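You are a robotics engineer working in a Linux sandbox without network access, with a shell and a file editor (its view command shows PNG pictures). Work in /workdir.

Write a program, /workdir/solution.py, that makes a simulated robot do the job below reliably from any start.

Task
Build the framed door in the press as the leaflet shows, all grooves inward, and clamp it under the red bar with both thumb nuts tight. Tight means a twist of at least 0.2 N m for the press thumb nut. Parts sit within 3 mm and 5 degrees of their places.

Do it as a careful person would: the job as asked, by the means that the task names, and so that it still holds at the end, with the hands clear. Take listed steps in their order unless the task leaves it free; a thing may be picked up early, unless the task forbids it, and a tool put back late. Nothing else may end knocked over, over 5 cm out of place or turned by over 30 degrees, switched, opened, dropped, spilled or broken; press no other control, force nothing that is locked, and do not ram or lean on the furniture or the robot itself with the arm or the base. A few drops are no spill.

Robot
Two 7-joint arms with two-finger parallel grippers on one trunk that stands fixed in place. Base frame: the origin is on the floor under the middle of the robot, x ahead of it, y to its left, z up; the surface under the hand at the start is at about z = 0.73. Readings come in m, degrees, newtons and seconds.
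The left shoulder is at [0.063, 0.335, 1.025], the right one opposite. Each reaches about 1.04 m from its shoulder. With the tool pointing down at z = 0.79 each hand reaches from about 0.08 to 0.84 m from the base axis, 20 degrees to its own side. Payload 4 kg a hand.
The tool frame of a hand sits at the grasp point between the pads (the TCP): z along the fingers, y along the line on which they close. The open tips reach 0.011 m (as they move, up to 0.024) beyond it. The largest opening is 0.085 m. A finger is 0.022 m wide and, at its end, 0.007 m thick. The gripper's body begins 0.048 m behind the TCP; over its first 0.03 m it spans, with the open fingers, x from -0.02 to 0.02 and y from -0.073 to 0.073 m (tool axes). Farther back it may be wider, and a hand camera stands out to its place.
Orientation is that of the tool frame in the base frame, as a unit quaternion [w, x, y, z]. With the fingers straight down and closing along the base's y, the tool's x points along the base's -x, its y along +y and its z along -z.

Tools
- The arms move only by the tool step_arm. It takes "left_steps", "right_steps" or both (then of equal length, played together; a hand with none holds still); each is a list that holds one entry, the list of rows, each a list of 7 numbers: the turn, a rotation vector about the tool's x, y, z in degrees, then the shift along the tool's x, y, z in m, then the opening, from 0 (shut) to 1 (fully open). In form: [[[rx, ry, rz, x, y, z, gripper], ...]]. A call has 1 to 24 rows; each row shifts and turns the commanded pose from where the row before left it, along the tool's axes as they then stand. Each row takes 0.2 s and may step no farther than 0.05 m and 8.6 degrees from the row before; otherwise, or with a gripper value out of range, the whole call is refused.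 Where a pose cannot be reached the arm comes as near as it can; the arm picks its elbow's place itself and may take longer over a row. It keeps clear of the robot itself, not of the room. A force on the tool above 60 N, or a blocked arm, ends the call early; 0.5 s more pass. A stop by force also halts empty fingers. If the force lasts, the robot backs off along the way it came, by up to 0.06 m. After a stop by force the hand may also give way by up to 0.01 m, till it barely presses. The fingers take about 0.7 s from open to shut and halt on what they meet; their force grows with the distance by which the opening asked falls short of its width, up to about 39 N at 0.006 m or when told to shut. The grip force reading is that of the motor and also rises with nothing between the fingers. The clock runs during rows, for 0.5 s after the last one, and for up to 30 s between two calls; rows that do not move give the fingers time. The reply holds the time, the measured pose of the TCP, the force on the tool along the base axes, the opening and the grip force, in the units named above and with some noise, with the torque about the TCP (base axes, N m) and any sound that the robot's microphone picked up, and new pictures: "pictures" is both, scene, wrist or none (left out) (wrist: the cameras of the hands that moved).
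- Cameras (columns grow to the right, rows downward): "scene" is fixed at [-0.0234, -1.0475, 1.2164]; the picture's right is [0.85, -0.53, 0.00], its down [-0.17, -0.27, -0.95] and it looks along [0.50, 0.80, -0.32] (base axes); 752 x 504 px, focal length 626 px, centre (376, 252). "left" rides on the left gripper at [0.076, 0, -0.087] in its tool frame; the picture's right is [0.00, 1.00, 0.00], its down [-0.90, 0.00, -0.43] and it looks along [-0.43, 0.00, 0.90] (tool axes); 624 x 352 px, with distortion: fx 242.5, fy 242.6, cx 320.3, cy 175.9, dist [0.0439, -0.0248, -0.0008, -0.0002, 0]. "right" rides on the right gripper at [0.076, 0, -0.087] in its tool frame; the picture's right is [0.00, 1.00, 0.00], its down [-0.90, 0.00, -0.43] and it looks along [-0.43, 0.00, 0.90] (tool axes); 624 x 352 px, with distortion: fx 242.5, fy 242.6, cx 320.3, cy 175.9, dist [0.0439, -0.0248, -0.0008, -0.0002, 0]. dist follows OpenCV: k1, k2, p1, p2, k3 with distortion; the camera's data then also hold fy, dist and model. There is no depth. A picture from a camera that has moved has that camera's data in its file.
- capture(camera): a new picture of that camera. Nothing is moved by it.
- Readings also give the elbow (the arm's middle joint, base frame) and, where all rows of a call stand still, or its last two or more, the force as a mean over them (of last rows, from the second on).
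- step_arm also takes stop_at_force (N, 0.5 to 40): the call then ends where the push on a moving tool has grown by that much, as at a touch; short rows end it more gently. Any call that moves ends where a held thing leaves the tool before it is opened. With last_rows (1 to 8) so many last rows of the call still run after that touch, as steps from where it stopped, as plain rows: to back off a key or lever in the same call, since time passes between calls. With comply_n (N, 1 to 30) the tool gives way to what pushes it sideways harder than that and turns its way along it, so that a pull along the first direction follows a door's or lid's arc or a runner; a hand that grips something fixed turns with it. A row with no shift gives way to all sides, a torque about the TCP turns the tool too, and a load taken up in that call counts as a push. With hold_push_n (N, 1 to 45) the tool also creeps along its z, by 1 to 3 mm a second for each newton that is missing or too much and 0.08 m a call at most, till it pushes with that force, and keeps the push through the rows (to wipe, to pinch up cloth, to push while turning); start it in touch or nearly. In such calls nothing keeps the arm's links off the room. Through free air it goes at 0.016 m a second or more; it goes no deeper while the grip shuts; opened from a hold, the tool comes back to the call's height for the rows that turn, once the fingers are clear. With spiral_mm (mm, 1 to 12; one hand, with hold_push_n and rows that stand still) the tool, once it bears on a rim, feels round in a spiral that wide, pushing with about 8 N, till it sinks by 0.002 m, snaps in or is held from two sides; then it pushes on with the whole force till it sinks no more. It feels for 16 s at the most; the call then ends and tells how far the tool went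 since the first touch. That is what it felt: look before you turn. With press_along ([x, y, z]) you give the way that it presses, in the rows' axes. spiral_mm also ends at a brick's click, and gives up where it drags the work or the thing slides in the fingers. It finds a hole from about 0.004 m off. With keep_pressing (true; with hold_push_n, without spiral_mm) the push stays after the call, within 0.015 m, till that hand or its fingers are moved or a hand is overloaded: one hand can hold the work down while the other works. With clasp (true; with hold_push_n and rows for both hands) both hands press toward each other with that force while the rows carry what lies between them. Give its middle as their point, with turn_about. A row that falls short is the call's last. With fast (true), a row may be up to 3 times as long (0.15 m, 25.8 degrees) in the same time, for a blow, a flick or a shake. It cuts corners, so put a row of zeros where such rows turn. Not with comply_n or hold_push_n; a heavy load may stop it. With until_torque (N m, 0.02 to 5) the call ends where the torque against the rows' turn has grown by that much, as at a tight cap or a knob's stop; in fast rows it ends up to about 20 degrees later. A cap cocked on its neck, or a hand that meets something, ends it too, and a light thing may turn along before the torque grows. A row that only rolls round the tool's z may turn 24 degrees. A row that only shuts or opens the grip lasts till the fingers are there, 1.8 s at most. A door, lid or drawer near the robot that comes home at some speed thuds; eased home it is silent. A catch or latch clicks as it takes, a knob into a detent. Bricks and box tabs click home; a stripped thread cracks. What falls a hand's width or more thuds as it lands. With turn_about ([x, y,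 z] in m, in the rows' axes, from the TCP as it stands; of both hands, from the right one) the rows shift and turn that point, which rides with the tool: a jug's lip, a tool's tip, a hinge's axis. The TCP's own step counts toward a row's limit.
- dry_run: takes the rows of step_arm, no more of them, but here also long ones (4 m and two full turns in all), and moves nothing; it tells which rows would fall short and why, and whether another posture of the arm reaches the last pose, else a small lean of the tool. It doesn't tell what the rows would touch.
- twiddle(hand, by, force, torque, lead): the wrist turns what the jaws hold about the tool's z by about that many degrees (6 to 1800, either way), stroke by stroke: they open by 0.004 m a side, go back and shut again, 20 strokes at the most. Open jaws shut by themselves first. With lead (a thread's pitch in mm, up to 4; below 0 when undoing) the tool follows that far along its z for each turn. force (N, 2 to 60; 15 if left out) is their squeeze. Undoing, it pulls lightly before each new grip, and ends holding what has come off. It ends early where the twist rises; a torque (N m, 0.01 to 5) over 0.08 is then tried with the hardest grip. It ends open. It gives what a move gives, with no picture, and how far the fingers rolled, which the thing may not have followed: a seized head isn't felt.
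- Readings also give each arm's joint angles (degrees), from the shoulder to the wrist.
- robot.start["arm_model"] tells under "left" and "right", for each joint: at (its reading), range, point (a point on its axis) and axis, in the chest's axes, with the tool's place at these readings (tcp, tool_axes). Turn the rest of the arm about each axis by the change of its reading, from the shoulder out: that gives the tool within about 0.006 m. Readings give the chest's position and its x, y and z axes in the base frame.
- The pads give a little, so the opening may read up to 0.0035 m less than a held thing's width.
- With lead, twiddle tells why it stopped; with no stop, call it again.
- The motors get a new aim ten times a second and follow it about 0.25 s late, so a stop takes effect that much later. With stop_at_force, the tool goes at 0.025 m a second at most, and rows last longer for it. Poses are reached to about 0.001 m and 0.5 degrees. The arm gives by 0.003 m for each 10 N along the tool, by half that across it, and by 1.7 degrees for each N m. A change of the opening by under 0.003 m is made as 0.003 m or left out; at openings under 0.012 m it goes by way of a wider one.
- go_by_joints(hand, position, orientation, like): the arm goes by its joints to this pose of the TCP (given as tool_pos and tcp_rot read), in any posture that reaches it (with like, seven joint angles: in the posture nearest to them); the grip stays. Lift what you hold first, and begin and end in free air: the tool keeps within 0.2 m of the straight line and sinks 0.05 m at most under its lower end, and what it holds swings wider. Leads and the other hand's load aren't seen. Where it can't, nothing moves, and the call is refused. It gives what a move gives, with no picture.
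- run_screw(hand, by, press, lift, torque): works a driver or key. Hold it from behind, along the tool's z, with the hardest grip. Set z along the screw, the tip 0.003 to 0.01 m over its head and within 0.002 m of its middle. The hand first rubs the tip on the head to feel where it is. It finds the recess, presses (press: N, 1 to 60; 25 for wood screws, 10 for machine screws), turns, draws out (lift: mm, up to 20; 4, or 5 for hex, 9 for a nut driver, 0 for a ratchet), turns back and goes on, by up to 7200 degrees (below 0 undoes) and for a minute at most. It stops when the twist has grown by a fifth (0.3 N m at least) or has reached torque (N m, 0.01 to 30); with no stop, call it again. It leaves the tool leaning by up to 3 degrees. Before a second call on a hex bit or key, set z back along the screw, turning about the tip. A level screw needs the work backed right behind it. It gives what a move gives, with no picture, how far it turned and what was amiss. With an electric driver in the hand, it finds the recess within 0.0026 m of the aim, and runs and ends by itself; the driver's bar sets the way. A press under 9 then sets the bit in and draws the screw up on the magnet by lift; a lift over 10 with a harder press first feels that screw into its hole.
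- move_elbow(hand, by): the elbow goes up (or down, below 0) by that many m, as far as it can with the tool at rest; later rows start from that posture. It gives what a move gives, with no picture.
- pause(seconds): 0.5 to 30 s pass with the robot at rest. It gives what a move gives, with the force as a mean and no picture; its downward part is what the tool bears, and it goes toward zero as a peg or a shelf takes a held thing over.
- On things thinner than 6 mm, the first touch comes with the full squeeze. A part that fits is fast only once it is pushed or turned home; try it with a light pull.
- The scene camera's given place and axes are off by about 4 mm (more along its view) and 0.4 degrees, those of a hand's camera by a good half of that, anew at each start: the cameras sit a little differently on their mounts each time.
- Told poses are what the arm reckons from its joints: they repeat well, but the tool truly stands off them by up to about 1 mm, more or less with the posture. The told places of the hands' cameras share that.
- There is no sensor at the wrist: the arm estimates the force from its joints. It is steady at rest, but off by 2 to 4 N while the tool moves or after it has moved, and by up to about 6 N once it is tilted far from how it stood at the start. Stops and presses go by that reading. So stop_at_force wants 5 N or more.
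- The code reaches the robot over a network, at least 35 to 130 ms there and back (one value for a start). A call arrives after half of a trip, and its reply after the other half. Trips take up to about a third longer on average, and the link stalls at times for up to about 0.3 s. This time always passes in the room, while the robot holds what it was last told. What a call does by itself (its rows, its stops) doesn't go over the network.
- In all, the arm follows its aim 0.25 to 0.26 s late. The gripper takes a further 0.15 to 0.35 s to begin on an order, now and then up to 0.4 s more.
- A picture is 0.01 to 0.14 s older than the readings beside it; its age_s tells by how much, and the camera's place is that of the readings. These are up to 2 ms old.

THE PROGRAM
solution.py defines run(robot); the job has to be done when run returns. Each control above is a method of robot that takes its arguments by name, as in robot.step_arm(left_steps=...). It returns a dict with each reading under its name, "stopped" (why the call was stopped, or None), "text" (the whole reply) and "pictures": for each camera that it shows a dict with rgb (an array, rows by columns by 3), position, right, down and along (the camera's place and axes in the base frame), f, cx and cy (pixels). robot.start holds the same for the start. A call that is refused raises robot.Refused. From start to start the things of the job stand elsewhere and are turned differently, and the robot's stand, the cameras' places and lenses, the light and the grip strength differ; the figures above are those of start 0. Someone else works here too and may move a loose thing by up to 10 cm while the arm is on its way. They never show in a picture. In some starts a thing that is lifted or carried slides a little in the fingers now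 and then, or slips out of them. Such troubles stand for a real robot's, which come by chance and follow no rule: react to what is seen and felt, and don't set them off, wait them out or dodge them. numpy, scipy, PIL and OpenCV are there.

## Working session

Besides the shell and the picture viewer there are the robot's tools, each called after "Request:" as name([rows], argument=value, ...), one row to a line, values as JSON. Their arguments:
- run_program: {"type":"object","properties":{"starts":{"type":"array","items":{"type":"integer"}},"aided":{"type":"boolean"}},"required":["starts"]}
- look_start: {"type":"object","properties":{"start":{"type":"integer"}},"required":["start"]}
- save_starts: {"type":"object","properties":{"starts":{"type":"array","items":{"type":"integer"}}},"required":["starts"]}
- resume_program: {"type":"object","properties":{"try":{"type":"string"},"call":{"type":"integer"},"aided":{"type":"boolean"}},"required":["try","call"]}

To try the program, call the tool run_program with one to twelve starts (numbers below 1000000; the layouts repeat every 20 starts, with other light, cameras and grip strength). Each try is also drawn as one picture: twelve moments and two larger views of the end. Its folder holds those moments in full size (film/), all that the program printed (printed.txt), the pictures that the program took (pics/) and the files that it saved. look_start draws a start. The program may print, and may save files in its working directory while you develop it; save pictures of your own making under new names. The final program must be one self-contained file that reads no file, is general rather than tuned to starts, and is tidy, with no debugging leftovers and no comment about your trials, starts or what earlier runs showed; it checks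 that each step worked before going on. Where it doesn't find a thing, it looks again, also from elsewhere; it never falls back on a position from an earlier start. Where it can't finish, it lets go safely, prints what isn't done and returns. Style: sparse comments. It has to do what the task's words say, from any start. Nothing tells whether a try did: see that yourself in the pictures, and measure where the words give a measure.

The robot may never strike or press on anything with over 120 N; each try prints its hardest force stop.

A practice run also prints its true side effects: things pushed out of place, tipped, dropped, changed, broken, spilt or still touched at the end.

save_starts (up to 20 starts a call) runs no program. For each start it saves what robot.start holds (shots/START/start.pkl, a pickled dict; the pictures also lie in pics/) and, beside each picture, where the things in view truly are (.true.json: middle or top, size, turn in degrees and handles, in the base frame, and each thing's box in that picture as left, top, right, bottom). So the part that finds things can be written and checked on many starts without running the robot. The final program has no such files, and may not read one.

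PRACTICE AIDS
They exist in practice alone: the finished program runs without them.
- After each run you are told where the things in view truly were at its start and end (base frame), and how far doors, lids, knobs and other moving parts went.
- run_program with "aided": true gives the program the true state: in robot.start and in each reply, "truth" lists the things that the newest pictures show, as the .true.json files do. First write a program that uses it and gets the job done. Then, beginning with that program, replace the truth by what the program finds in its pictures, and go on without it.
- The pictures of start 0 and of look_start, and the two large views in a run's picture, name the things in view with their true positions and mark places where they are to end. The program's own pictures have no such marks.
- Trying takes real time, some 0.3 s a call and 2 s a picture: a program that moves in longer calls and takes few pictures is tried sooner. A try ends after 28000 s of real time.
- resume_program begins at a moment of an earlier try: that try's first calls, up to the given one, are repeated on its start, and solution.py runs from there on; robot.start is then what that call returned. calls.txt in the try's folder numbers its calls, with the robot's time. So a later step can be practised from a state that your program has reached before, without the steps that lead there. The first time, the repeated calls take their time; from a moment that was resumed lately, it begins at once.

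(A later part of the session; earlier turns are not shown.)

```bash
cd /workdir && cat src/g_bench.py
```

```text
# ---------------------------------------------------------------- the bench

WALL_BEHIND = 0.222
# Name: shape, how it rests on the bench, how many, turns to try, share of its edges that must show.
KIT = {
    "leaflet": (LEAFLET, shift(), 1, np.arange(-115, -65, 1.5), 0.5),
    "holder": (HOLDER, shift(z=HOLDER_H / 2), 1, np.arange(0, 360, 3), 0.72),
    "bar": (BAR, shift(z=BAR_H / 2), 1, np.arange(0, 180, 1), 0.72),
    "lower stile": (LOWER_STILE, shift(z=STILE_H / 2), 1, np.arange(0, 180, 1.5), 0.77),
    "upper stile": (UPPER_STILE, shift(z=STILE_H / 2), 1, np.arange(0, 180, 1.5), 0.72),
    "panel": (PANEL, shift(z=SLOT_FLOOR + PANEL_H / 2), 1, np.arange(0, 180, 1.5), 0.6),
    "rail": (RAIL, shift(z=RAIL_H / 2), 2, np.arange(0, 360, 7.5), 0.68),
    "tenon": (TENON, shift(z=SLOT_FLOOR + TENON_H / 2), 4, np.arange(0, 180, 15), 0.6),
    "nut": (NUT, shift(z=NUT_H / 2), 2, [0], 0.62),
}


def apart(shape, a, b):
    """The farthest that a corner of the shape moves from pose a to pose b."""
    points = corners([np.array([shape.lo, shape.hi])])
    return np.linalg.norm(place(a, points) - place(b, points), axis=1).max()


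def lowest(shape, pose):
    return place(pose, shape.rows[:, :3])[:, 2].min()


def tumbled(shape, pose):
    """The poses that are hard to tell from this one."""
    if shape is NUT:
        head, turns = place(pose, 0.003 * EZ), itertools.product((53, 90), range(0, 360, 30))
        return [level(*head, yaw) @ turn(EY, tilt) @ shift(z=-0.003) for tilt, yaw in ((0, 0), (180, 0), *turns)]
    return [pose @ turn(EY, 180)] if shape in (RAIL, LOWER_STILE, UPPER_STILE) else []


def tidied(shape, pose, floor):
    """The same pose, level and on the bench if it nearly is, the right way up if that makes no odds."""
    if shape is NUT:
        pose = pose @ turn(EZ, np.degrees(np.arctan2(pose[2, 1], pose[2, 0])))
    elif pose[2, 2] < 0 and shape not in (LOWER_STILE, UPPER_STILE):
        pose = pose @ turn(EX, 180)
    flat = aligned(pose, EZ)
    high = lowest(shape, flat) - floor
    return moved(flat, -high * EZ * (high < 0.004)) if apart(shape, pose, flat) < 0.003 else pose


class Thing:
    """A fixed thing stays where it is; a handled one may lie anyhow."""

    def __init__(self, name, shape, pose):
        self.name, self.shape, self.pose = name, shape, pose
        self.fixed, self.handled = name in ("press", "stand"), False
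        boxes = list(shape.boxes) if shape in (PRESS, LEAFLET) else [(shape.lo, shape.hi)]
        boxes += [(a[0] - (r, r, 0.01), a[-1] + (r, r, 0.004 + 0.9 * r)) for a, r in shape.rods if shape is PRESS]
        self.skin = skin(boxes, 0.014 if shape is LEAFLET else 0.008)
        self.skins = [skin([box], 0.008) for box in boxes] if shape is PRESS else [self.skin]

    def holds(self, point):
        """Whether the point lies well inside it."""
        return self.name not in ("holder", "stand") and box_distance(place(inv(self.pose), [point]).T, np.array(self.shape.boxes))[0] < -0.002

    def overlaps(self, other):
        if {self.name, other.name} in ({"tenon", "holder"}, {"panel", "stand"}):
            return False
        return min(box_distance(place(inv(b.pose) @ a.pose, np.r_[a.skin, a.shape.spots]).T, np.array(b.shape.boxes)).min()
                   for a, b in ((self, other), (other, self))) < -0.0025


class Bench:
    """Both arms and all that is known about the things before them."""

    def __init__(self, robot):
        self.robot = robot
        self.arms = [Arm(robot, name) for name in HANDS]
        self.things, self.lost, self.press = [], [], None
        self.z, self.calibrated = 0.73, False

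    def other(self, arm):
        return self.arms[arm is self.arms[0]]

    def front(self):
        return self.press.pose[0, 3] - WALL_BEHIND + 0.05

    def loose(self, name):
        return [t for t in self.things if t.name == name and not t.fixed]

    def solids(self, *without):
        return [(t.shape, t.pose) for t in self.things if t not in without]

    def space(self, arm, gap=None, load=None, grip=None, without=(), rises=(0,), ground=None):
        """Free space for an arm; load is a thing held at grip. The other hand counts as raised by each of rises.

        The fingers may touch whatever is at the height ground.
        """
        clouds = [place(t.pose, cloud) for t in self.things if t is not load and t not in without for cloud in t.skins]
        clouds = [cloud[cloud[:, 2] > ground + 0.004] for cloud in clouds] if ground else clouds
        if len(rises):
            body = np.vstack([place(pose, skin([(lo - 0.012, hi + 0.012) for lo, hi in shape.boxes], 0.025))
                              for shape, pose in self.other(arm).body()])
            clouds.append(np.vstack([body + rise * EZ for rise in rises]))
        boxes = []
        if load is not None:
            size = load.shape.hi - load.shape.lo
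            cuts = np.linspace(0, 1, int(size.max() / 0.03) + 2)
            axis = np.eye(3)[np.argmax(size)] * size
            for a, b in zip(cuts, cuts[1:]):
                piece = place(grip, corners([np.array([load.shape.lo + a * axis, load.shape.hi - (1 - b) * axis])]))
                boxes.append((piece.min(0), piece.max(0)))
        wall = self.press.pose[0, 3] + WALL_BEHIND if self.press else 0.75
        return Space(arm, clouds, ground - 0.005 if ground else self.z, wall, arm.opening if gap is None else gap, boxes)

    def way(self, arm, stance):
        """A way that is free and that the arm can follow, or None. A load is kept low and over the bench if it can be."""
        hand, start = arm.load, stance_of(arm.aim, arm.stance[3])
        space = self.space(arm, hand.width, hand.thing, hand.grip) if hand else self.space(arm)
        for cruise, front in ((0, self.front()) if hand else (self.z + 0.17, 0), (self.z + 0.35, 0)):
            way = space.route(start, stance, cruise, front)
            short = way and arm.falls_short(way)
            say('   way', arm.name, stance.round(2), short) if short or not way else 0
            if not short:
                return way
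        return None

    def go(self, arm, stance, way=None, **options):
        """Takes a hand to a stance by a free way; the other hand makes room if it must."""
        way = way or self.way(arm, stance)
        if way is None and not self.other(arm).load and self.park(self.other(arm), True):
            way = self.way(arm, stance)
        if way is None:
            arm.shunned.append(stance)
            raise Trouble("no free way for the %s hand" % arm.name)
        if arm.play(arm.path(way), **options):
            raise Trouble("the %s hand was stopped: %s" % (arm.name, arm.stopped))

    def park(self, arm, alone=False):
        """Takes a hand out to its side, if alone then without moving the other one. Returns whether it moved."""
        stance = np.array([0.4, arm.side * 0.52, self.z + 0.42, 180 + arm.side * 90, 0])
        if np.linalg.norm(arm.stance[:3] - stance[:3]) < 0.02:
            return False
        way = self.way(arm, stance)
        if way is None and not alone and self.park(self.other(arm), True):
            way = self.way(arm, stance)
        if way is None and alone:
            return False
        stuck = way is None or arm.play(arm.path(way))
        if stuck and arm.stance[2] < stance[2] - 0.05:
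            above = np.r_[0.8 * arm.stance[:2] + 0.2 * stance[:2], stance[2], arm.stance[3], 0]
            arm.play(arm.path(self.way(arm, above) or [raised(arm.stance, stance[2] - arm.stance[2])]))
            if arm.stance[2] < stance[2] - 0.12:
                raise Trouble("the %s hand can't be raised" % arm.name)
        if stuck or arm.wound(35):
            before = arm.joints
            arm.unwind(stance)
            say('   unwind', arm.name, np.round(before), np.round(arm.joints), arm.stopped)
        return True

    def watch(self, arm, thing, pose, rises=(0,)):
        """Takes a hand to where its camera sees, from the front, the thing and the ends of its foot at pose."""
        shape = thing.shape
        foot = [(u, 0, shape.lo[2] + z) for u in (shape.lo[0], shape.hi[0]) for z in (0.03, 0.012, -0.003)]
        marks = place(pose, foot) - EX * (shape.hi[1] + 0.006)
        points, options = np.r_[marks, place(thing.pose, shape.spots)], []
        solids = [*self.solids(thing), *self.other(arm).body()]
        arm.opening = FULL_GAP
        space = self.space(arm, rises=rises)
        for side, slope, distance, skew in itertools.product(range(-30, 91, 15), (58, 48, 38), (0.18, 0.23, 0.29, 0.36, 0.44), (0, -25, 25)):
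            azimuth = 180 - arm.side * side
            eye = place(downward(marks.mean(0), azimuth, slope), -distance * EZ)
            aim = downward((0, 0, 0), azimuth + skew, slope - 12)
            stance = arm.unwound(np.r_[eye - place(aim, MOUNT[:3, 3]), azimuth + skew, slope - 12])
            if arm.ease(stance) > 0.012 and space.clearance(pose_of(stance)) > 0.022:
                framed = arm.lens.shows(arm.lens.pixels(place(inv(pose_of(stance) @ MOUNT), points)), 12)
                unseen = hidden(eye, points, solids) | ~framed
                cost = distance * 6 + abs(side) / 70 + (58 - slope) / 50 + abs(skew) / 120
                options.append((cost + 3 * unseen[:len(marks)].mean() + 1.5 * unseen[len(marks):].mean(), stance))
        for _, stance in sorted(options, key=lambda option: option[0])[:12]:
            way = self.way(arm, stance)
            if way:
                return self.go(arm, stance, way)

    def tour(self, arm, variant=0):
        """Pictures of this arm's half of the bench and of the press, from high up and from several sides."""
        x, y = self.press.pose[:2, 3]
        rng, views = np.random.default_rng(variant), []
        self.park(self.other(arm))
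        arm.opening = FULL_GAP
        for dx, dy, dz, spin, lean in ((-0.14, 0.24, 0.35, 0, 0), (-0.02, 0.42, 0.37, 25, 0), (-0.08, 0.16, 0.35, 90, 0),
                                       (-0.02, 0.22, 0.35, 180, -25), (-0.05, 0.0, 0.32, 180, -35), (-0.06, 0.14, 0.33, 250, 10)):
            stance = np.array([x + dx, y + arm.side * dy, self.z + dz, 180 + arm.side * spin, lean])
            if variant:
                stance += rng.uniform(-1, 1, 5) * (0.08, 0.1, 0, 0, 8)
            for _ in range(30):
                if arm.ease(stance) > 0.02:
                    break
                stance[:2] += 0.1 * ((0.42, arm.side * 0.25) - stance[:2])
            way = self.way(arm, stance)
            if way:
                self.go(arm, stance, way, look=True)
                views.append(arm.view)
        return views

    def find_press(self):
        for arm in self.arms:
            arm.cast = arm.view.cast = bench_hue(arm.view, self.z)
        views = [arm.view for arm in self.arms]
        for y in (-0.1, 0.15, -0.3, None):
            for pose in candidates(views, PRESS, shift(z=self.z + BASE_H), (0.35, -0.4), (0.8, 0.25),
                                   np.arange(70, 110, 1.5), 2, edge_z=self.z + BASE_H + GUIDE_H):
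                pose, fit = refine(views, PRESS, pose, leeway=(0.004, 0.004, 0.001, 0.01, 0.01, 3))
                if fit.share > 0.4 and fit.matched.sum() > 300:
                    self.press = Thing("press", PRESS, pose)
                    self.things.append(self.press)
                    return
            if y is not None:
                arm = self.arms[y < 0]
                self.park(self.other(arm))
                self.go(arm, np.array([0.45, y, self.z + 0.38, 180, 0]), look=True)
                views.append(arm.view)
        raise Trouble("the press is not to be seen")

    def calibrate(self, views):
        """Finds how each camera sits on its hand, and how far each hand stands off its reading."""
        def sights(x):
            pose = moved(self.press.pose @ turn(EZ, x[3]), x[:3])
            own = dict(zip(HANDS, np.split(x[4:], 2)))
            return [(v, moved(v.tool, own[v.name][6:]) @ MOUNT @ twist(own[v.name][:6]), PRESS, pose) for v in views]

        fit = adjust(sights, [0.004, 0.004, 0.001, 1] + ([0.003] * 3 + [0.3] * 3 + [0.0007] * 3) * 2, (5, 3, 2, 1.5, 1.5))
        if fit.share < 0.55:
            raise Trouble("the cameras don't agree on the press")
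        for view, view.pose, _, pose in sights(fit.values):
            pass
        self.press.pose, self.z, self.calibrated = pose, pose[2, 3] - BASE_H, True
        for arm, own in zip(self.arms, np.split(fit.values[4:], 2)):
            arm.camera_error, arm.offset = twist(own[:6]), own[6:]
            arm.tool, arm.aim = moved(arm.tool, arm.offset), moved(arm.aim, arm.offset)

    def recognise(self, name, pose, views, leeway):
        """The thing fitted to the views, with the share of its edges that show and how well its colour does."""
        shape = KIT[name][0]
        pose, fit = refine(views, shape, pose, self.solids(), leeway)
        thing = Thing(name, shape, pose)
        thing.share, thing.support = fit.share * (fit.matched.sum() > 100), 2 * fit.matched.sum() - fit.seen.sum()
        thing.tone = tone_share(views, shape, pose, self.solids())
        return thing

    def find_standing(self, name, count, views, poses):
        """Finds up to count things of one kind that stand as they are laid out, at the poses or elsewhere."""
        (shape, rest, _, yaws, need), (x, y) = KIT[name], self.press.pose[:2, 3]
        depth, cell, edge_z = (0.12, 0.004, self.z) if shape is LEAFLET else (0.0, 0.002, None)
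        leeway = (0.006, 0.006, 0.001, 0.01, 0.01, 4) if shape is LEAFLET else (0.004, 0.004, 0.0004, 0.01, 0.01, 4)
        likely = candidates(views, shape, shift(z=self.z) @ rest, (x - 0.26, y - 0.72),
                            (x + WALL_BEHIND - depth, y + 0.72), yaws, 30, cell, edge_z)
        poses = poses + [pose for pose in likely if not any(t.holds(pose[:3, 3]) for t in self.things)][:count + 4]
        poses += [pose @ turn(EZ, 180) for pose in poses if shape is RAIL]
        poses += [pose @ shift(y=off) for pose in poses for off in (-0.005, 0.005) if shape is LOWER_STILE]
        for thing in sorted((self.recognise(name, pose, views, leeway) for pose in poses), key=lambda t: -t.share * t.tone):
            clear = thing.share > need and thing.share * thing.tone > 0.8 * need
            if count and clear and thing.pose[2, 3] > self.z + rest[2, 3] - 0.0025 and not any(map(thing.overlaps, self.things)):
                self.things.append(thing)
                count -= 1

    def find_stray(self, name, views, poses):
        """Finds a part that may lie anyhow, at one of the poses or elsewhere."""
        shape, (x, y) = KIT[name][0], self.press.pose[:2, 3]
        poses = poses + strays(views, shape, self.solids(), np.array([x - 0.26, y - 0.72, self.z]), (x + WALL_BEHIND, y + 0.72, self.z + 0.26))
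        others = [t for t in self.things if not t.fixed or t.name == name]

        def best(poses):
            things = [self.recognise(name, pose, views, (0.003, 0.003, 0.003, 6, 6, 6)) for pose in poses]
            return max((t for t in things if t.tone > 0.8 and not any(map(t.overlaps, others))), default=None,
                       key=lambda t: t.support * (lowest(shape, t.pose) > self.z - 0.003))

        thing = best(poses)
        thing = thing and best([thing.pose, *tumbled(shape, thing.pose)])
        say('   stray', name, thing and (thing.pose[:3, 3].round(3), thing.pose[2, :3].round(2), round(thing.share, 2), thing.support, round(thing.tone, 2)))
        if thing and thing.share > 0.68:
            thing.pose, thing.handled = tidied(shape, thing.pose, self.z), True
            self.things.append(thing)

    def missing(self):
        return [name for name, kind in KIT.items() for _ in range(kind[2] - sum(t.name == name for t in self.things))]

    def find_kit(self, views):
        """Finds all loose things anew."""
        before, self.things = [t for t in self.things if not t.fixed] + self.lost, [t for t in self.things if t.fixed]
        for name in KIT:
            count = self.missing().count(name) - sum(t.name == name and t.handled for t in before)
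            if count:
                self.find_standing(name, count, views, [t.pose for t in before if t.name == name and not t.handled])
        for panel in self.loose("panel"):
            self.things = [t for t in self.things if t.name != "stand"]
            self.things.append(Thing("stand", STAND, level(*panel.pose[:2, 3], self.z + STAND_H / 2, yaw_of(panel.pose))))
        for name in self.missing():
            if name not in ("leaflet", "holder"):
                self.find_stray(name, views, [t.pose for t in before if t.name == name])
        self.lost = [t for name in KIT for t in [t for t in before if t.name == name and t.handled][:self.missing().count(name)]]

    def survey(self):
        """Looks over the whole bench, again and from elsewhere while something is missing."""
        views = []
        for variant in range(3):
            arms = sorted(self.arms, key=lambda a: -abs(a.stance[1] - a.side * 0.52))
            fresh = [view for arm in arms for view in self.tour(arm, variant)]
            if not self.calibrated:
                self.calibrate(fresh)
            views = views + fresh if variant > 1 else fresh
            self.find_kit(views)
            surveyed(self, views, self.missing())
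            if not self.missing():
                break

    def shifted(self, view):
        """A loose thing that the view doesn't show where it was last seen, or None."""
        for thing in self.things:
            spots, others = place(thing.pose, thing.shape.spots), [*self.solids(thing), *view.screens]
            shown = view.shows(view.project(spots)) & ~hidden(view.pose[:3, 3], spots, others)
            near = np.linalg.norm(thing.pose[:3, 3] - view.pose[:3, 3]) < 0.16 + 2 * np.linalg.norm(thing.shape.hi)
            if not thing.fixed and near and shown.mean() > 0.5 and tone_share([view], thing.shape, thing.pose, others) < 0.3:
                return thing
        return None
```

```bash
cd /workdir && cat src/h_plan.py src/i_steps.py
```

```text
# ---------------------------------------------------------------- choosing a grip

# Name: how deep the pads may take it, how far from its middle, how far it must rise to come free.
HOLDS = {
    "lower stile": ((0.032,), (0, -0.02, 0.02), 0.04),
    "upper stile": ((0.032,), (0, -0.02, 0.02), 0.04),
    "tenon": ((0.015, 0.0115), (0,), 0.035),
    "rail": ((0.032, 0.022), (0, -0.008, 0.008), 0.03),
    "panel": ((0.028,), (0,), 0.04),
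    "bar": ((0.018, 0.013, 0.009), (0, -0.02, 0.02), 0.03),
    "nut": ((0.013,), (0,), 0.03),
}
SPARE, RELEASE, WIDEST, STEEPEST = 0.011, 0.008, 0.06, 0.5
ANY_LEAN = range(-49, 50, 4)


def width_in(shape, grip):
    return float((shape.hi - shape.lo)[np.argmax(np.abs(grip[1, :3]))])


def resting(pose):
    """The level pose at the origin that has the same face down."""
    up = up_axis(pose)
    return turn(EX, 180 * (pose[2, up] < 0)) @ frame(np.roll(np.eye(3), 2 - up, 0))


def outward(pose, tool):
    """The way along which the open fingers come off a part."""
    return pose[:3, 2] if upright(pose) else -tool[:3, 2]


def grips(thing, rest, across, leans, lever):
    """Ways to hold a thing that rests so, across that axis and within lever of its middle: (cost, pose in the tool frame)."""
    size, up = thing.shape.hi - thing.shape.lo, up_axis(rest)
    along = 3 - up - across
    depths, offsets, _ = HOLDS[thing.name]
    if not upright(rest):
        depths = min(size[up] - 0.001, 0.032) * np.array([1, 0.6])
        offsets = min(size[along] / 4, 0.02) * np.array([0, -1, 1]) if size[along] > 0.03 else [0]
    over = level(*rest[:3, 3], np.degrees(np.arctan2(rest[1, along], rest[0, along])))
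    body = hand_boxes(0)[:5]
    for depth, offset, side, lean in itertools.product(depths, offsets, (0, 180), leans):
        slant = np.radians(lean)
        tip = over @ shift(offset, 0, size[up] / 2 - depth + 0.011 * abs(np.sin(slant))) @ turn(EZ, side)
        grip = inv(tip @ downward((-0.35 * depth * np.tan(slant), 0, 0), 0, lean) @ shift(z=-tip_reach(size[across]))) @ rest
        if np.linalg.norm(grip[:3, 3]) < lever and box_distance(place(grip, thing.skin[::3]).T, body).min() > 0.004:
            yield abs(lean - 3) / 50 + abs(offset) * 10 + 2 * (1 - depth / depths[0]) + 0.3 * (across != 1), grip


class Station:
    """Rates the tool poses with which one arm could take or leave a part."""

    def __init__(self, bench, arm, thing, rise, spare, ground=None):
        self.bench, self.arm, self.thing, self.rise, self.spare, self.ground = bench, arm, thing, rise, spare, ground
        self.known, self.spaces = {}, {}

    def cost(self, rating, tool, width, out=EZ):
        key = rating, tool.tobytes()
            self.known[key] = getattr(self, rating)(tool, width, out * self.rise)

    def reach(self, tool, _, away):
        stance, roll = stance_of(tool), abs(tool[2, 1])
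        if abs(stance[4]) > 55:
            return np.inf
        stance = self.arm.unwound(stance)
        ease = min(self.arm.ease(stance + np.r_[by, 0, 0]) for by in (0 * EZ, self.rise * EZ, away))
        failures = sum(span(stance, other) < 0.1 for other in self.arm.shunned)
        strain = 0.7 * max(1 - ease / 0.03, 0) + 0.5 * (ease < 0.006) + 3 * roll + max(abs(stance[4]) - 45, 0) / 20
        return np.inf if ease < 0.001 else strain + 1.5 * failures

    def room(self, tool, width, away):
        room, wide = 1.0, width + self.spare
        for gap, by in ((wide, 0), (width, 0), (wide, away / 2), (wide, away), (width, self.rise * EZ)):
            if gap not in self.spaces:
                self.spaces[gap] = self.bench.space(self.arm, gap, without=[self.thing], rises=(), ground=self.ground)
            room = min(room, self.spaces[gap].clearance(moved(tool, by)))
            if room < 0.003:
                return np.inf
        return max(1 - room / 0.012, 0)


class Move:
    """One arm takes a thing that lies at start, with grip, and leaves it at goal."""

    def __init__(self, cost, stations, thing, start, grip, goal):
        self.arm, self.thing, self.start, self.grip, self.goal = stations[0].arm, thing, start, grip, goal
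        self.stations, self.cost, self.checked, self.width = stations, cost, False, width_in(thing.shape, grip)
        self.add("reach")

    def add(self, rating):
        for station, pose in zip(self.stations, (self.start, self.goal)):
            if self.cost < np.inf:
                tool = pose @ inv(self.grip)
                self.cost += station.cost(rating, tool, self.width, outward(pose, tool))

    def __lt__(self, other):
        return self.cost < other.cost


def likenesses(shape, pose):
    """The poses in which a part looks and fits the same."""
    turns = {RAIL: [0], NUT: range(0, 360, 20) if abs(pose[2, 2]) > 0.9 else [0]}.get(shape, [0, 180])
    return [pose @ turn(EZ, angle) for angle in turns]


def all_moves(stations, thing, start, goals, leans, axes=(1,)):
    """Ways to bring the thing from start to one of the goals, which rest alike; stations holds each arm's taking and leaving."""
    size, moves = thing.shape.hi - thing.shape.lo, []
    rests = {up_axis(pose): resting(pose) for pose in (goals[0], start)}
    lever = 0.07 if len(rests) > 1 else np.inf
    for across, (up, rest) in itertools.product(axes, rests.items()):
        if size[across] < WIDEST and across not in (up, up_axis(goals[0])) and abs(start[2, across]) < STEEPEST:
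            starts = likenesses(NUT, start)[:9] if thing.shape is NUT else [start]
            for pair, (cost, grip), origin in itertools.product(stations, grips(thing, rest, across, leans, lever), starts):
                if Move(cost, pair[:1], thing, origin, grip, None).cost < np.inf:
                    moves += [Move(cost, pair, thing, origin, grip, goal) for goal in goals]
    return [move for move in moves if move.cost < np.inf]


def best_first(moves, limit=np.inf):
    """Those of the moves that have room, cheapest first."""
    heapq.heapify(moves)
    while moves and moves[0].cost < limit:
        move = heapq.heappop(moves)
        if move.checked:
            yield move
        else:
            move.add("room")
            move.checked = True
            heapq.heappush(moves, move)


def direct_moves(bench, things, goal, entry, leans):
    moves = []
    leaving = [Station(bench, arm, things[0], entry + 0.012, RELEASE) for arm in bench.arms]
    for thing in things:
        taking = [Station(bench, arm, thing, HOLDS[thing.name][2] + 0.015, SPARE) for arm in bench.arms]
        moves += all_moves(list(zip(taking, leaving)), thing, thing.pose, likenesses(thing.shape, goal), leans)
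    return best_first(moves)


def pressing_pose(bench, thing, point, rise, sides=(0, 180), way=0 * EZ):
    """The arm and tool pose that put the lowest edge of the shut finger tips on a point of the thing and are free along way."""
    options = []
    for arm in bench.arms:
        station = Station(bench, arm, thing, rise, 0)
        for side, lean in itertools.product(sides, (a for a in ANY_LEAN if abs(a) > 6)):
            tool = downward(point, yaw_of(thing.pose) + side, lean) @ shift(-0.0105 * np.sign(lean), 0, -tip_reach(0))
            cost = abs(lean) / 50 + 0.3 * (np.linalg.norm(arm.tool[:3, 3] - point) > 0.12)
            for rating, s in itertools.product(("reach", "room"), np.linspace(0, 1, int(np.linalg.norm(way) / 0.025) + 1)):
                cost += cost < np.inf and station.cost(rating, moved(tool, s * way), 0)
            options.append((cost, arm, tool))
    cost, arm, tool = min(options, key=lambda option: option[0])
    return (arm, tool) if cost < np.inf else (None, None)


def free_spots(bench, thing, rest, yaws, count):
    """Poses on the bare bench with room all round, resting as rest does; for each of yaws the handiest count."""
    x, y = bench.press.pose[:2, 3]
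    others = cKDTree(np.vstack([place(t.pose, t.skin) for t in bench.things if t is not thing])[:, :2])
    spots = np.array(list(itertools.product(np.arange(x - 0.19, x + 0.16, 0.02), np.arange(y - 0.45, y + 0.55, 0.02))))
    for pose in (turn(EZ, yaw) @ rest for yaw in yaws):
        foot = spots[:, None] + np.unique((place(pose, thing.skin)[:, :2] / 0.012).round(), axis=0) * 0.012
        room = np.minimum(others.query(foot, distance_upper_bound=0.07)[0].min(1), WALL_BEHIND + 0.015 - np.abs(foot[..., 0] - x).max(1))
        cost = np.where(room > 0.02, np.hypot(spots[:, 0] - 0.42, spots[:, 1]) - 5 * np.minimum(room, 0.06), np.inf)
        for _ in range(count):
            if cost.min() < np.inf:
                spot = spots[cost.argmin()]
                cost[np.linalg.norm(spots - spot, axis=1) < 0.07] = np.inf
                yield shift(*spot, bench.z - lowest(thing.shape, pose)) @ pose


def detours(bench, things, goal, entry, leans):
    """Moves to spots on the bench from which the goal can be reached, cheapest first."""
    found = []
    for thing in things:
        shape, rise = thing.shape, HOLDS[thing.name][2] + 0.015
        first = [(Station(bench, arm, thing, rise, SPARE), Station(bench, arm, thing, rise, RELEASE)) for arm in bench.arms]
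        second = [(taking, Station(bench, taking.arm, thing, entry + 0.012, RELEASE)) for taking, _ in first]
        for spot in free_spots(bench, thing, shift(), [0] if shape is NUT else range(0, 360 if shape is RAIL else 180, 45), 6):
            limit = min([m.cost for m in found], default=9) + 0.3
            onward = next(best_first(all_moves(second, thing, spot, likenesses(shape, goal), leans[::2]), limit), None)
            move = onward and next(best_first(all_moves(first, thing, thing.pose, likenesses(shape, spot), ANY_LEAN[::2], (0, 1)), limit), None)
            if move:
                move.cost += onward.cost
                found.append(move)
    return sorted(found)


def rightings(bench, thing, start, kinds=3):
    """Moves that set a fallen part upright on the bench, else to where the next ones can: on its x axis, or as it lies."""
    shape, rise = thing.shape, HOLDS[thing.name][2] + 0.015
    stations = [(Station(bench, arm, thing, rise, SPARE, lowest(shape, start)), Station(bench, arm, thing, rise, RELEASE, bench.z))
                for arm in bench.arms]
    either_way = shape not in (NUT, LOWER_STILE, UPPER_STILE)
    for kind, rests in enumerate(([shift(), turn(EX, 180)][:1 + either_way], [turn(EY, -90), turn(EY, 90)], [resting(start)])[:kinds]):
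        goals, moves = [spot for rest in rests for spot in free_spots(bench, thing, rest, range(0, 360, 45), 4)], {}
        for move in best_first(all_moves(stations, thing, start, goals, ANY_LEAN, (0, 1, 2)) if goals else []):
            moves.setdefault(move.goal.tobytes(), move)
            if len(moves) == 14:
                break
        for move in moves.values() if kind else ():
            move.cost += next((onward.cost for onward in rightings(bench, thing, move.goal, kind)), np.inf)
        yield from sorted(move for move in moves.values() if move.cost < np.inf)


# ---------------------------------------------------------------- the leaflet's steps

class Step:
    """A part and its home in the press's frame.

    It slides in by entry and counts as caught once it is in by bite. A tight fit is pushed with push (N).
    A guided part is lowered all the way by the hand, and may hang on an edge at the height ledge.
    """

    def __init__(self, label, name, u, z, entry, yaw=0, bite=0.0035, push=0, guided=False, ledge=0.0):
        self.label, self.name, self.home = label, name, level(u, 0, z, yaw)
        self.entry, self.bite, self.push, self.guided, self.ledge = entry, bite, push, guided, ledge
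        self.leans = [0] if name == "nut" else ANY_LEAN


DOOR_H, ENDS = 2 * STILE_H + RAIL_H, (("right", -1), ("left", 1))
STEPS = [
    Step("lower stile", "lower stile", 0, STILE_H / 2, GUIDE_H, bite=0.0015),
    *(Step(f"lower {end} tenon", "tenon", a * MORTISE_U, STILE_H, TENON_H / 2, push=17) for end, a in ENDS),
    *(Step(f"{end} rail", "rail", a * RAIL_U, STILE_H + RAIL_H / 2, TENON_H / 2, 90 + 90 * a, push=20) for end, a in ENDS),
    Step("panel", "panel", 0, STILE_H - PANEL_SUNK + PANEL_H / 2, RAIL_H + PANEL_SUNK, guided=True, ledge=PANEL_SUNK),
    *(Step(f"upper {end} tenon", "tenon", a * MORTISE_U, STILE_H + RAIL_H, TENON_H / 2, push=17) for end, a in ENDS),
    Step("upper stile", "upper stile", 0, DOOR_H - STILE_H / 2, TENON_H / 2, guided=True, ledge=PANEL_H - PANEL_SUNK - RAIL_H),
    Step("red bar", "bar", 0, DOOR_H + BAR_H / 2, STUD_H - DOOR_H, guided=True),
    *(Step(f"{end} nut", "nut", a * POST_U, DOOR_H + BAR_H + NUT_H / 2, STUD_H - DOOR_H - BAR_H) for end, a in ENDS),
]
```

```bash
cd /workdir && cat src/j_hands.py; cat xlog.py
```

```text
# ---------------------------------------------------------------- measuring with both cameras

CAMERA_LEEWAY = [0.0006] * 3 + [0.1] * 3


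def lattice(pose, tail, across, along, pitches):
    """Shifts along x and z (from, to) and turns about y, and the poses that they give between pose and tail."""
    xs, zs = (np.arange(a, b + 1e-6, 0.0014) for a, b in (across, along))
    offsets = np.array([(x, 0, z, 0, p, 0) for x in xs for z in zs for p in pitches])
    return offsets, pose @ frames(Rotation.from_rotvec(offsets[:, 3:], degrees=True), offsets[:, :3]) @ tail


class Sighting:
    """A fresh picture from each hand, in which a part is measured against the press and the work in it."""

    def __init__(self, bench, arm, thing):
        self.bench, self.thing, self.arms = bench, thing, (arm, bench.other(arm))
        self.views = [a.view or a.look() for a in self.arms]
        for a, view in zip(self.arms, self.views):
            view.screens, a.view = bench.other(a).body(), None

    def fit(self, head, tail, start, leeway):
        marks = [t for t in self.bench.things if t.fixed and t.name != "stand"]

        def sights(x):
            tools = [view.tool @ twist(d) for view, d in zip(self.views, (x[6:12], x[12:]))]
            cameras = [tool @ MOUNT @ arm.camera_error for tool, arm in zip(tools, self.arms)]
            things = [(self.thing.shape, head(tools[0]) @ twist(start + x[:6]) @ tail)] + [(t.shape, t.pose) for t in marks]
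            return [(view, camera, *thing) for thing in things for view, camera in zip(self.views, cameras)]

        fit = adjust(sights, [*leeway, *CAMERA_LEEWAY, *CAMERA_LEEWAY], (6, 4, 3, 2), self.bench.solids(self.thing, *marks))
        for view, view.pose, _, fit.pose in sights(fit.values)[:2]:
            pass
        fit.share, fit.error = fit.matched[:2].sum() / max(fit.seen[:2].sum(), 30), twist(fit.values[6:12])
        return fit

    def locate(self, head, tail, leeway, across, along):
        """Fits the part at head(tool) @ offset @ tail; unless it clearly is about there, a wide range of offsets is searched."""
        fit, shape, others = self.fit(head, tail, np.zeros(6), leeway), self.thing.shape, self.bench.solids(self.thing)
        if fit.share < 0.87:
            anchor = head(self.views[0].tool @ fit.error)
            offsets, poses = lattice(anchor, tail, across, along, np.linspace(-18, 18, 2 * int(np.linalg.norm(shape.hi) * 200) + 7))
            far = np.linalg.norm(offsets * (1, 1, 1, 0, 0.0005, 0), axis=1)
            start = offsets[np.argmax(pose_scores(self.views, shape, poses, anchor @ tail, others) - PRIOR * far)]
            other = self.fit(head, tail, start, leeway)
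            near, wide = pose_scores(self.views, shape, [fit.pose, other.pose], anchor @ tail, others)
            say('   wide', mm(start), round(fit.share, 2), round(other.share, 2), round(near, 3), round(wide, 3))
            if wide > near + EDGE and other.share > fit.share:
                return other
        return fit


PRIOR, EDGE = 2.0, 0.05


# ---------------------------------------------------------------- taking and carrying

class Changed(Trouble):
    """Something is not where it was last seen."""


def end_heights(shape, pose, goal):
    """How high each end of a part's foot stands over its place."""
    ends = [(u, 0, shape.lo[2]) for u in (shape.lo[0], shape.hi[0])]
    return (place(pose, ends) - place(goal, ends))[:, 2]


class Hand:
    """One arm at work on one part, with the other hand's camera looking on."""

    def __init__(self, bench, move):
        self.bench, self.arm, self.thing, self.grip = bench, move.arm, move.thing, move.grip
        self.shape, self.width, self.goal = self.thing.shape, move.width, move.goal
        self.helper = bench.other(self.arm)
        self.origin = self.thing.pose = move.start
        self.error, self.entry = np.eye(4), 0.0

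    def stance_for(self, pose):
        return self.arm.unwound(stance_of(pose @ inv(self.grip)))

    def tool_for(self, pose, rise=0.0):
        """What the arm must read for the part to be at pose, raised by rise."""
        return moved(pose, rise * EZ) @ inv(self.grip) @ inv(self.error)

    def part(self):
        return self.arm.tool @ self.error @ self.grip

    def heights(self):
        return end_heights(self.shape, self.part(), self.goal)

    def line(self, tool, step, **options):
        """Straight to a tool pose. Returns whether a touch ended the move."""
        stopped = self.arm.line(tool, step, **options)
        if "other arm" in (stopped or "") and self.bench.park(self.helper, True):
            stopped = self.arm.line(tool, step, **options)
        if stopped and "as much as was asked" not in stopped and not reached(self.arm.tool, tool):
            self.arm.shunned.append(self.arm.stance)
            raise Trouble("the %s hand was stopped: %s" % (self.arm.name, stopped))
        return "as much as was asked" in (stopped or "")

    def take(self, wary=True):
        arm, bench, thing = self.arm, self.bench, self.thing
        depth, rise = HOLDS[thing.name][0][0], HOLDS[thing.name][2]
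        out = outward(thing.pose, self.tool_for(thing.pose))
        bench.park(self.helper)
        if arm.wound(75):
            bench.park(arm)
        arm.opening, hover = self.width + SPARE, moved(self.tool_for(thing.pose), (rise + 0.015) * out)
        bench.go(arm, arm.unwound(stance_of(hover)))
        self.line(hover, 0.02, look=True)
        pose, fit = refine([arm.view], self.shape, thing.pose, bench.solids(thing), (0.002, 0.002, 0.0003, 0.01, 0.01, 2), (6, 4, 3, 2))
        note("hover", self, [arm.view], fit, pose=pose)
        shifted = thing if fit.seen.sum() and fit.share < (0.5 if wary else 0.25) else wary and bench.shifted(arm.view)
        if shifted:
            raise Changed("the %s has moved" % shifted.name)
        self.origin, thing.pose, thing.handled = pose, pose, True
        tool = self.tool_for(pose)
        self.line(moved(tool, (depth + 0.006) * out), 0.02)
        if self.line(tool, 0.006, stop_at_force=10) and (arm.tool - tool)[:3, 3] @ out > 0.004:
            arm.shunned.append(arm.stance)
            raise Changed("the fingers met something at the %s" % thing.name)
        self.grip = aligned(inv(arm.tool) @ pose, EY)
        self.grip[1, 3] = 0
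        arm.set_gap(0.0)
        note("shut", self)
        if abs(arm.gap - self.width + 0.001) > 0.003:
            arm.set_gap(self.width + SPARE)
            arm.shunned.append(arm.stance)
            raise Changed("the fingers missed the %s" % thing.name)
        arm.load = self
        self.line(self.tool_for(pose, rise), 0.008)

    def measure(self):
        """Finds how the part sits in the fingers and how far the hand is off its reading. Returns the correction."""
        pads, before = shift(z=0.012), self.part()
        sighting = Sighting(self.bench, self.arm, self.thing)
        fit = sighting.locate(lambda tool: tool @ pads, inv(pads) @ self.grip, [0.0012, 0.0004, 0.003, 0.15, 2.0, 0.15],
                              (-0.007, 0.007), (-0.0056, HOLDS[self.thing.name][0][0]))
        if fit.share > 0.4:
            self.error, self.grip = fit.error, inv(sighting.views[0].tool @ fit.error) @ fit.pose
        note("measure", self, sighting.views, fit, held=self.part())
        return apart(self.shape, before, self.part())

    def bring(self, entry):
        """Carries the part to over the point where it enters, and the other hand's camera to the front of it."""
        self.bench.go(self.arm, self.arm.over(self.stance_for(self.goal), entry + 0.012))
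        self.thing.pose, self.entry = self.part(), entry
        high = self.heights().mean()
        self.bench.watch(self.helper, self.thing, moved(self.goal, entry * EZ), np.linspace(-high, max(0.06 - high, 0), 4))

    def align(self):
        for _ in range(3):
            if self.measure() < 0.005:
                break
            self.line(self.tool_for(self.goal, self.entry + 0.012), 0.004)
        self.line(self.tool_for(self.goal, self.entry + 0.009), 0.005)
        self.line(self.tool_for(self.goal, self.entry + 0.003), 0.003)

    def lower(self, pose, rise, force=10, step=0.003):
        touched = self.line(self.tool_for(pose, rise), step, stop_at_force=force, touching=True)
        note("lower", self, goal=pose)
        return touched

    def rolled(self, across, rise, roll):
        """The part's pose with its foot shifted from its place, and leaning."""
        foot = self.goal @ shift(z=self.shape.lo[2])
        return foot @ shift(0, across, rise) @ turn(EX, roll) @ inv(foot) @ self.goal

    def sweep_in(self, entry, side):
        """Sets the leaning panel's lower edge on the rails and draws it across till it drops into their grooves."""
        for across, rise, roll in ((0.0012, 0.003, 7), (0.0012, -0.0025, 7), (-0.003, -0.003, 7), (0, -0.007, 0)):
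            self.line(self.tool_for(self.rolled(side * across, entry + rise, side * roll)), 0.002, touching=True)
            note("sweep", self, goal=self.goal)
        self.measure()

    def rock(self):
        """Works a part that has caught on an edge from side to side, pressing lightly."""
        high = self.heights().mean()
        for across, roll in ((0.002, 0), (-0.002, 0), (0.001, 1.5), (-0.001, -1.5), (0.003, 0), (-0.003, 0), (0, 0)):
            self.line(self.tool_for(self.rolled(across, high - 0.005, roll)), 0.0015, touching=True)
            note("rock", self, goal=self.goal)
            if self.heights().mean() < high - 0.003:
                break
        self.lower(self.goal, -0.003)

    def feel_round(self, middle):
        """Slides a nut that rests on its stud's tip round in widening rings, pressing lightly, till it sinks."""
        high = self.heights().mean()
        for radius, angle in itertools.product((0.003, 0.0045), np.radians(range(0, 360, 40))):
            aim = moved(middle, radius * np.array([np.cos(angle), np.sin(angle), 0]))
            self.line(self.tool_for(aim, high - 0.004), 0.002, touching=True)
            note("feel", self, goal=self.goal)
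            if self.heights().mean() < high - 0.002:
                return self.lower(moved(aim, (self.part() - aim)[:3, 3] * (1, 1, 0)), -0.003)

    def enter(self, step, aim, side):
        """Lowers the part a little way into its place. Returns whether both its ends went in."""
        if step.name == "panel":
            self.sweep_in(step.entry, side)
        elif self.shape.hi[0] > 0.1:
            self.lower(aim, step.entry - 0.008, step=0.0015)
            self.measure()
        elif step.name == "nut":
            self.lower(aim, -0.003)
            if self.heights().mean() > step.entry - step.bite:
                self.feel_round(aim)
            self.measure()
        elif self.lower(aim, -0.003) and self.heights().mean() < step.entry + 0.0015:
            self.arm.push(self.tool_for(self.goal)[2, 3], step.push)
            note("seat", self, goal=self.goal)
        return self.heights().max() < step.entry - step.bite and np.linalg.norm((self.part() - self.goal)[:2, 3]) < 0.006

    def insert(self, step):
        """Lowers the part into its place, anew from above as long as it fails to enter."""
        for attempt, (along, across) in enumerate(((0, 0), (0, 0), (0, 0.0012), (0, -0.0012), (0.0012, 0), (-0.0012, 0))):
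            self.align()
            if self.enter(step, self.goal @ shift(along, across), (-1) ** attempt):
                break
            self.grip = inv(self.arm.tool @ self.error) @ moved(self.part(), min(step.entry - self.heights().min(), 0) * EZ)
            self.line(moved(self.arm.aim, (step.entry + 0.012 - self.heights().min()) * EZ), 0.004)
        else:
            self.arm.shunned.append(self.arm.stance)
            raise Trouble("the %s does not go in" % step.label)
        if step.guided and self.lower(self.goal, -0.003):
            self.measure()
            for _ in range(2):
                if 0.002 < self.heights().mean() < step.ledge + 0.003:
                    self.rock()

    def release(self):
        arm, pose = self.arm, self.part()
        arm.load, self.thing.pose = None, pose
        arm.set_gap(self.width + RELEASE, touching=True)
        out = EZ if up_axis(pose) == 2 else outward(pose, arm.aim)
        arm.line(moved(arm.aim, (HOLDS[self.thing.name][0][0] + 0.025) * out), 0.008)

    def set_down(self, pose, **options):
        """Leaves the part on the bench or in its holder."""
        self.bench.go(self.arm, self.arm.over(self.stance_for(pose), HOLDS[self.thing.name][2]), **options)
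        self.thing.pose = self.part()
        self.bench.watch(self.helper, self.thing, pose, (-0.05, -0.025, 0))
        self.measure()
        self.line(self.tool_for(pose, 0.02), 0.005)
        self.lower(pose, -0.003, 6)
        self.release()
        self.thing.pose = pose

    def put_back(self):
        if self.entry:
            self.arm.line(moved(self.arm.aim, max(self.entry + 0.012 - self.heights().min(), 0) * EZ), 0.004)
        self.bench.park(self.helper, True)
        self.set_down(self.origin, stop_at_force=18)


def reached(tool, aim):
    return np.linalg.norm(untwist(inv(tool) @ aim) * (1, 1, 1, 0.003, 0.003, 0.003)) < 0.004
import pickle, time
OUT=open('notes.txt','w')
def say(*a): print(*a,file=OUT,flush=True)
SIGHTS=[]; LOG=[]
def pack(r):
    r=dict(r); r.pop('text',None) if 'truth' in r else None
    if 'pictures' in r: r['pictures']={k:{**p,'rgb':cv2.imencode('.png',np.asarray(p['rgb'],np.uint8))[1].tobytes()} for k,p in r['pictures'].items()}
    return r
class Logged:
    def __init__(s,robot): s.r=robot; s.start=robot.start; s.Refused=robot.Refused; LOG.append(('start',{},pack(robot.start)))
    def __getattr__(s,name):
        def call(**k):
            r=getattr(s.r,name)(**k); LOG.append((name,k,pack(r))); return r
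        return call
def mm(v): return np.round(np.array(v)*((1e3,1e3,1e3,1,1,1)*4)[:len(v)],1).tolist()
def note(tag,h,views=(),fit=None,pose=None,goal=None,held=None):
    a=h.arm; s=f"{len(LOG)-1} {tag} {h.thing.name} {a.name[0]}"
    if pose is not None: s+=f" d{mm(untwist(inv(h.thing.pose)@pose))}"
    if fit is not None: s+=" "+" ".join(f"{m}/{n}" for m,n in list(zip(fit.matched,fit.seen))[:2])+(f" v{mm(fit.values[:6])}" if pose is None else '')
    if goal is not None: s+=f" off{mm(untwist(inv(goal)@h.part()))}"
    if fit is None: s+=f" gap{a.gap*1e3:.1f} F{a.force.round(0).tolist()} {(a.stopped or '')[11:17]}"
    say(s.replace(', ',' ').replace('-0.0','0').replace('0.0','0'))
    for k,v in enumerate(views):
        SIGHTS.append(dict(tag=tag,call=len(LOG)-1,k=k,name=h.thing.name,grip=h.grip,pose=pose if held is None else held,
          index=h.bench.things.index(h.thing) if h.thing in h.bench.things else -1,screens=[(sh.boxes,p) for sh,p in v.screens],
          png=cv2.imencode('.png',v.rgb.astype(np.uint8))[1].tobytes(),clear=cv2.imencode('.png',v.clear)[1].tobytes(),
          view={k:x for k,x in v.__dict__.items() if k not in('rgb','tones','clear','screens')},things=[(t.name,t.pose,t.fixed) for t in h.bench.things]))
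TRACE=True
def trace(a,start,sunk,home):
    if TRACE: say('    ',mm([*(a.tool[:2,3]-start[:2]),a.tool[2,3]-home]),mm(sunk),a.force.round().astype(int).tolist(),a.stopped or '')
_run=run
def run(robot):
    try: _run(Logged(robot))
    except Exception:
        import traceback; say(''.join(l for l in traceback.format_exc().splitlines(1) if '^^' not in l and '~~' not in l)); print('FAILED')
    finally:
        pickle.dump(LOG,open('log.pkl','wb')); pickle.dump(SIGHTS,open('sights.pkl','wb'))
class Pk(pickle.Pickler):
    def persistent_id(s,o):
        if isinstance(o,Logged): return 'robot'
        if isinstance(o,View): return 'none'
        if isinstance(o,(type,Shape)):
            for k,v in globals().items():
                if v is o and not k.startswith('_'): return k
def checkpoint(tag,*objs):
    Pk(open(f'cp_{tag}.pkl','wb')).dump((len(LOG)-1+BASE[0],objs)); say('cp',tag,'call',len(LOG)-1+BASE[0])
BASE=[0]
def restore(robot,path):
    class U(pickle.Unpickler):
        def persistent_load(s,k): return robot if k=='robot' else None if k=='none' else globals()[k]
    BASE[0],objs=U(open(path,'rb')).load(); return objs
class _H: pass
def looked(tag,bench,arm,thing,views,fit,goal):
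    h=_H(); h.arm=arm; h.thing=thing; h.bench=bench; h.grip=np.eye(4)
    fit.values[:6]=untwist(inv(goal)@fit.pose); note(tag,h,views,fit,held=fit.pose)
SURV=[0]
def surveyed(bench,views,missing):
    say(len(LOG)-1,'survey missing',missing); SURV[0]+=1
    if missing or SURV[0]>1:
        pickle.dump(([(cv2.imencode('.png',v.rgb.astype(np.uint8))[1].tobytes(),cv2.imencode('.png',v.clear)[1].tobytes(),{k:x for k,x in v.__dict__.items() if k not in('rgb','tones','clear','screens')}) for v in views],
           [(t.name,t.pose,t.fixed) for t in bench.things]),open(f'survey_{len(LOG)-1}.pkl','wb'))
```

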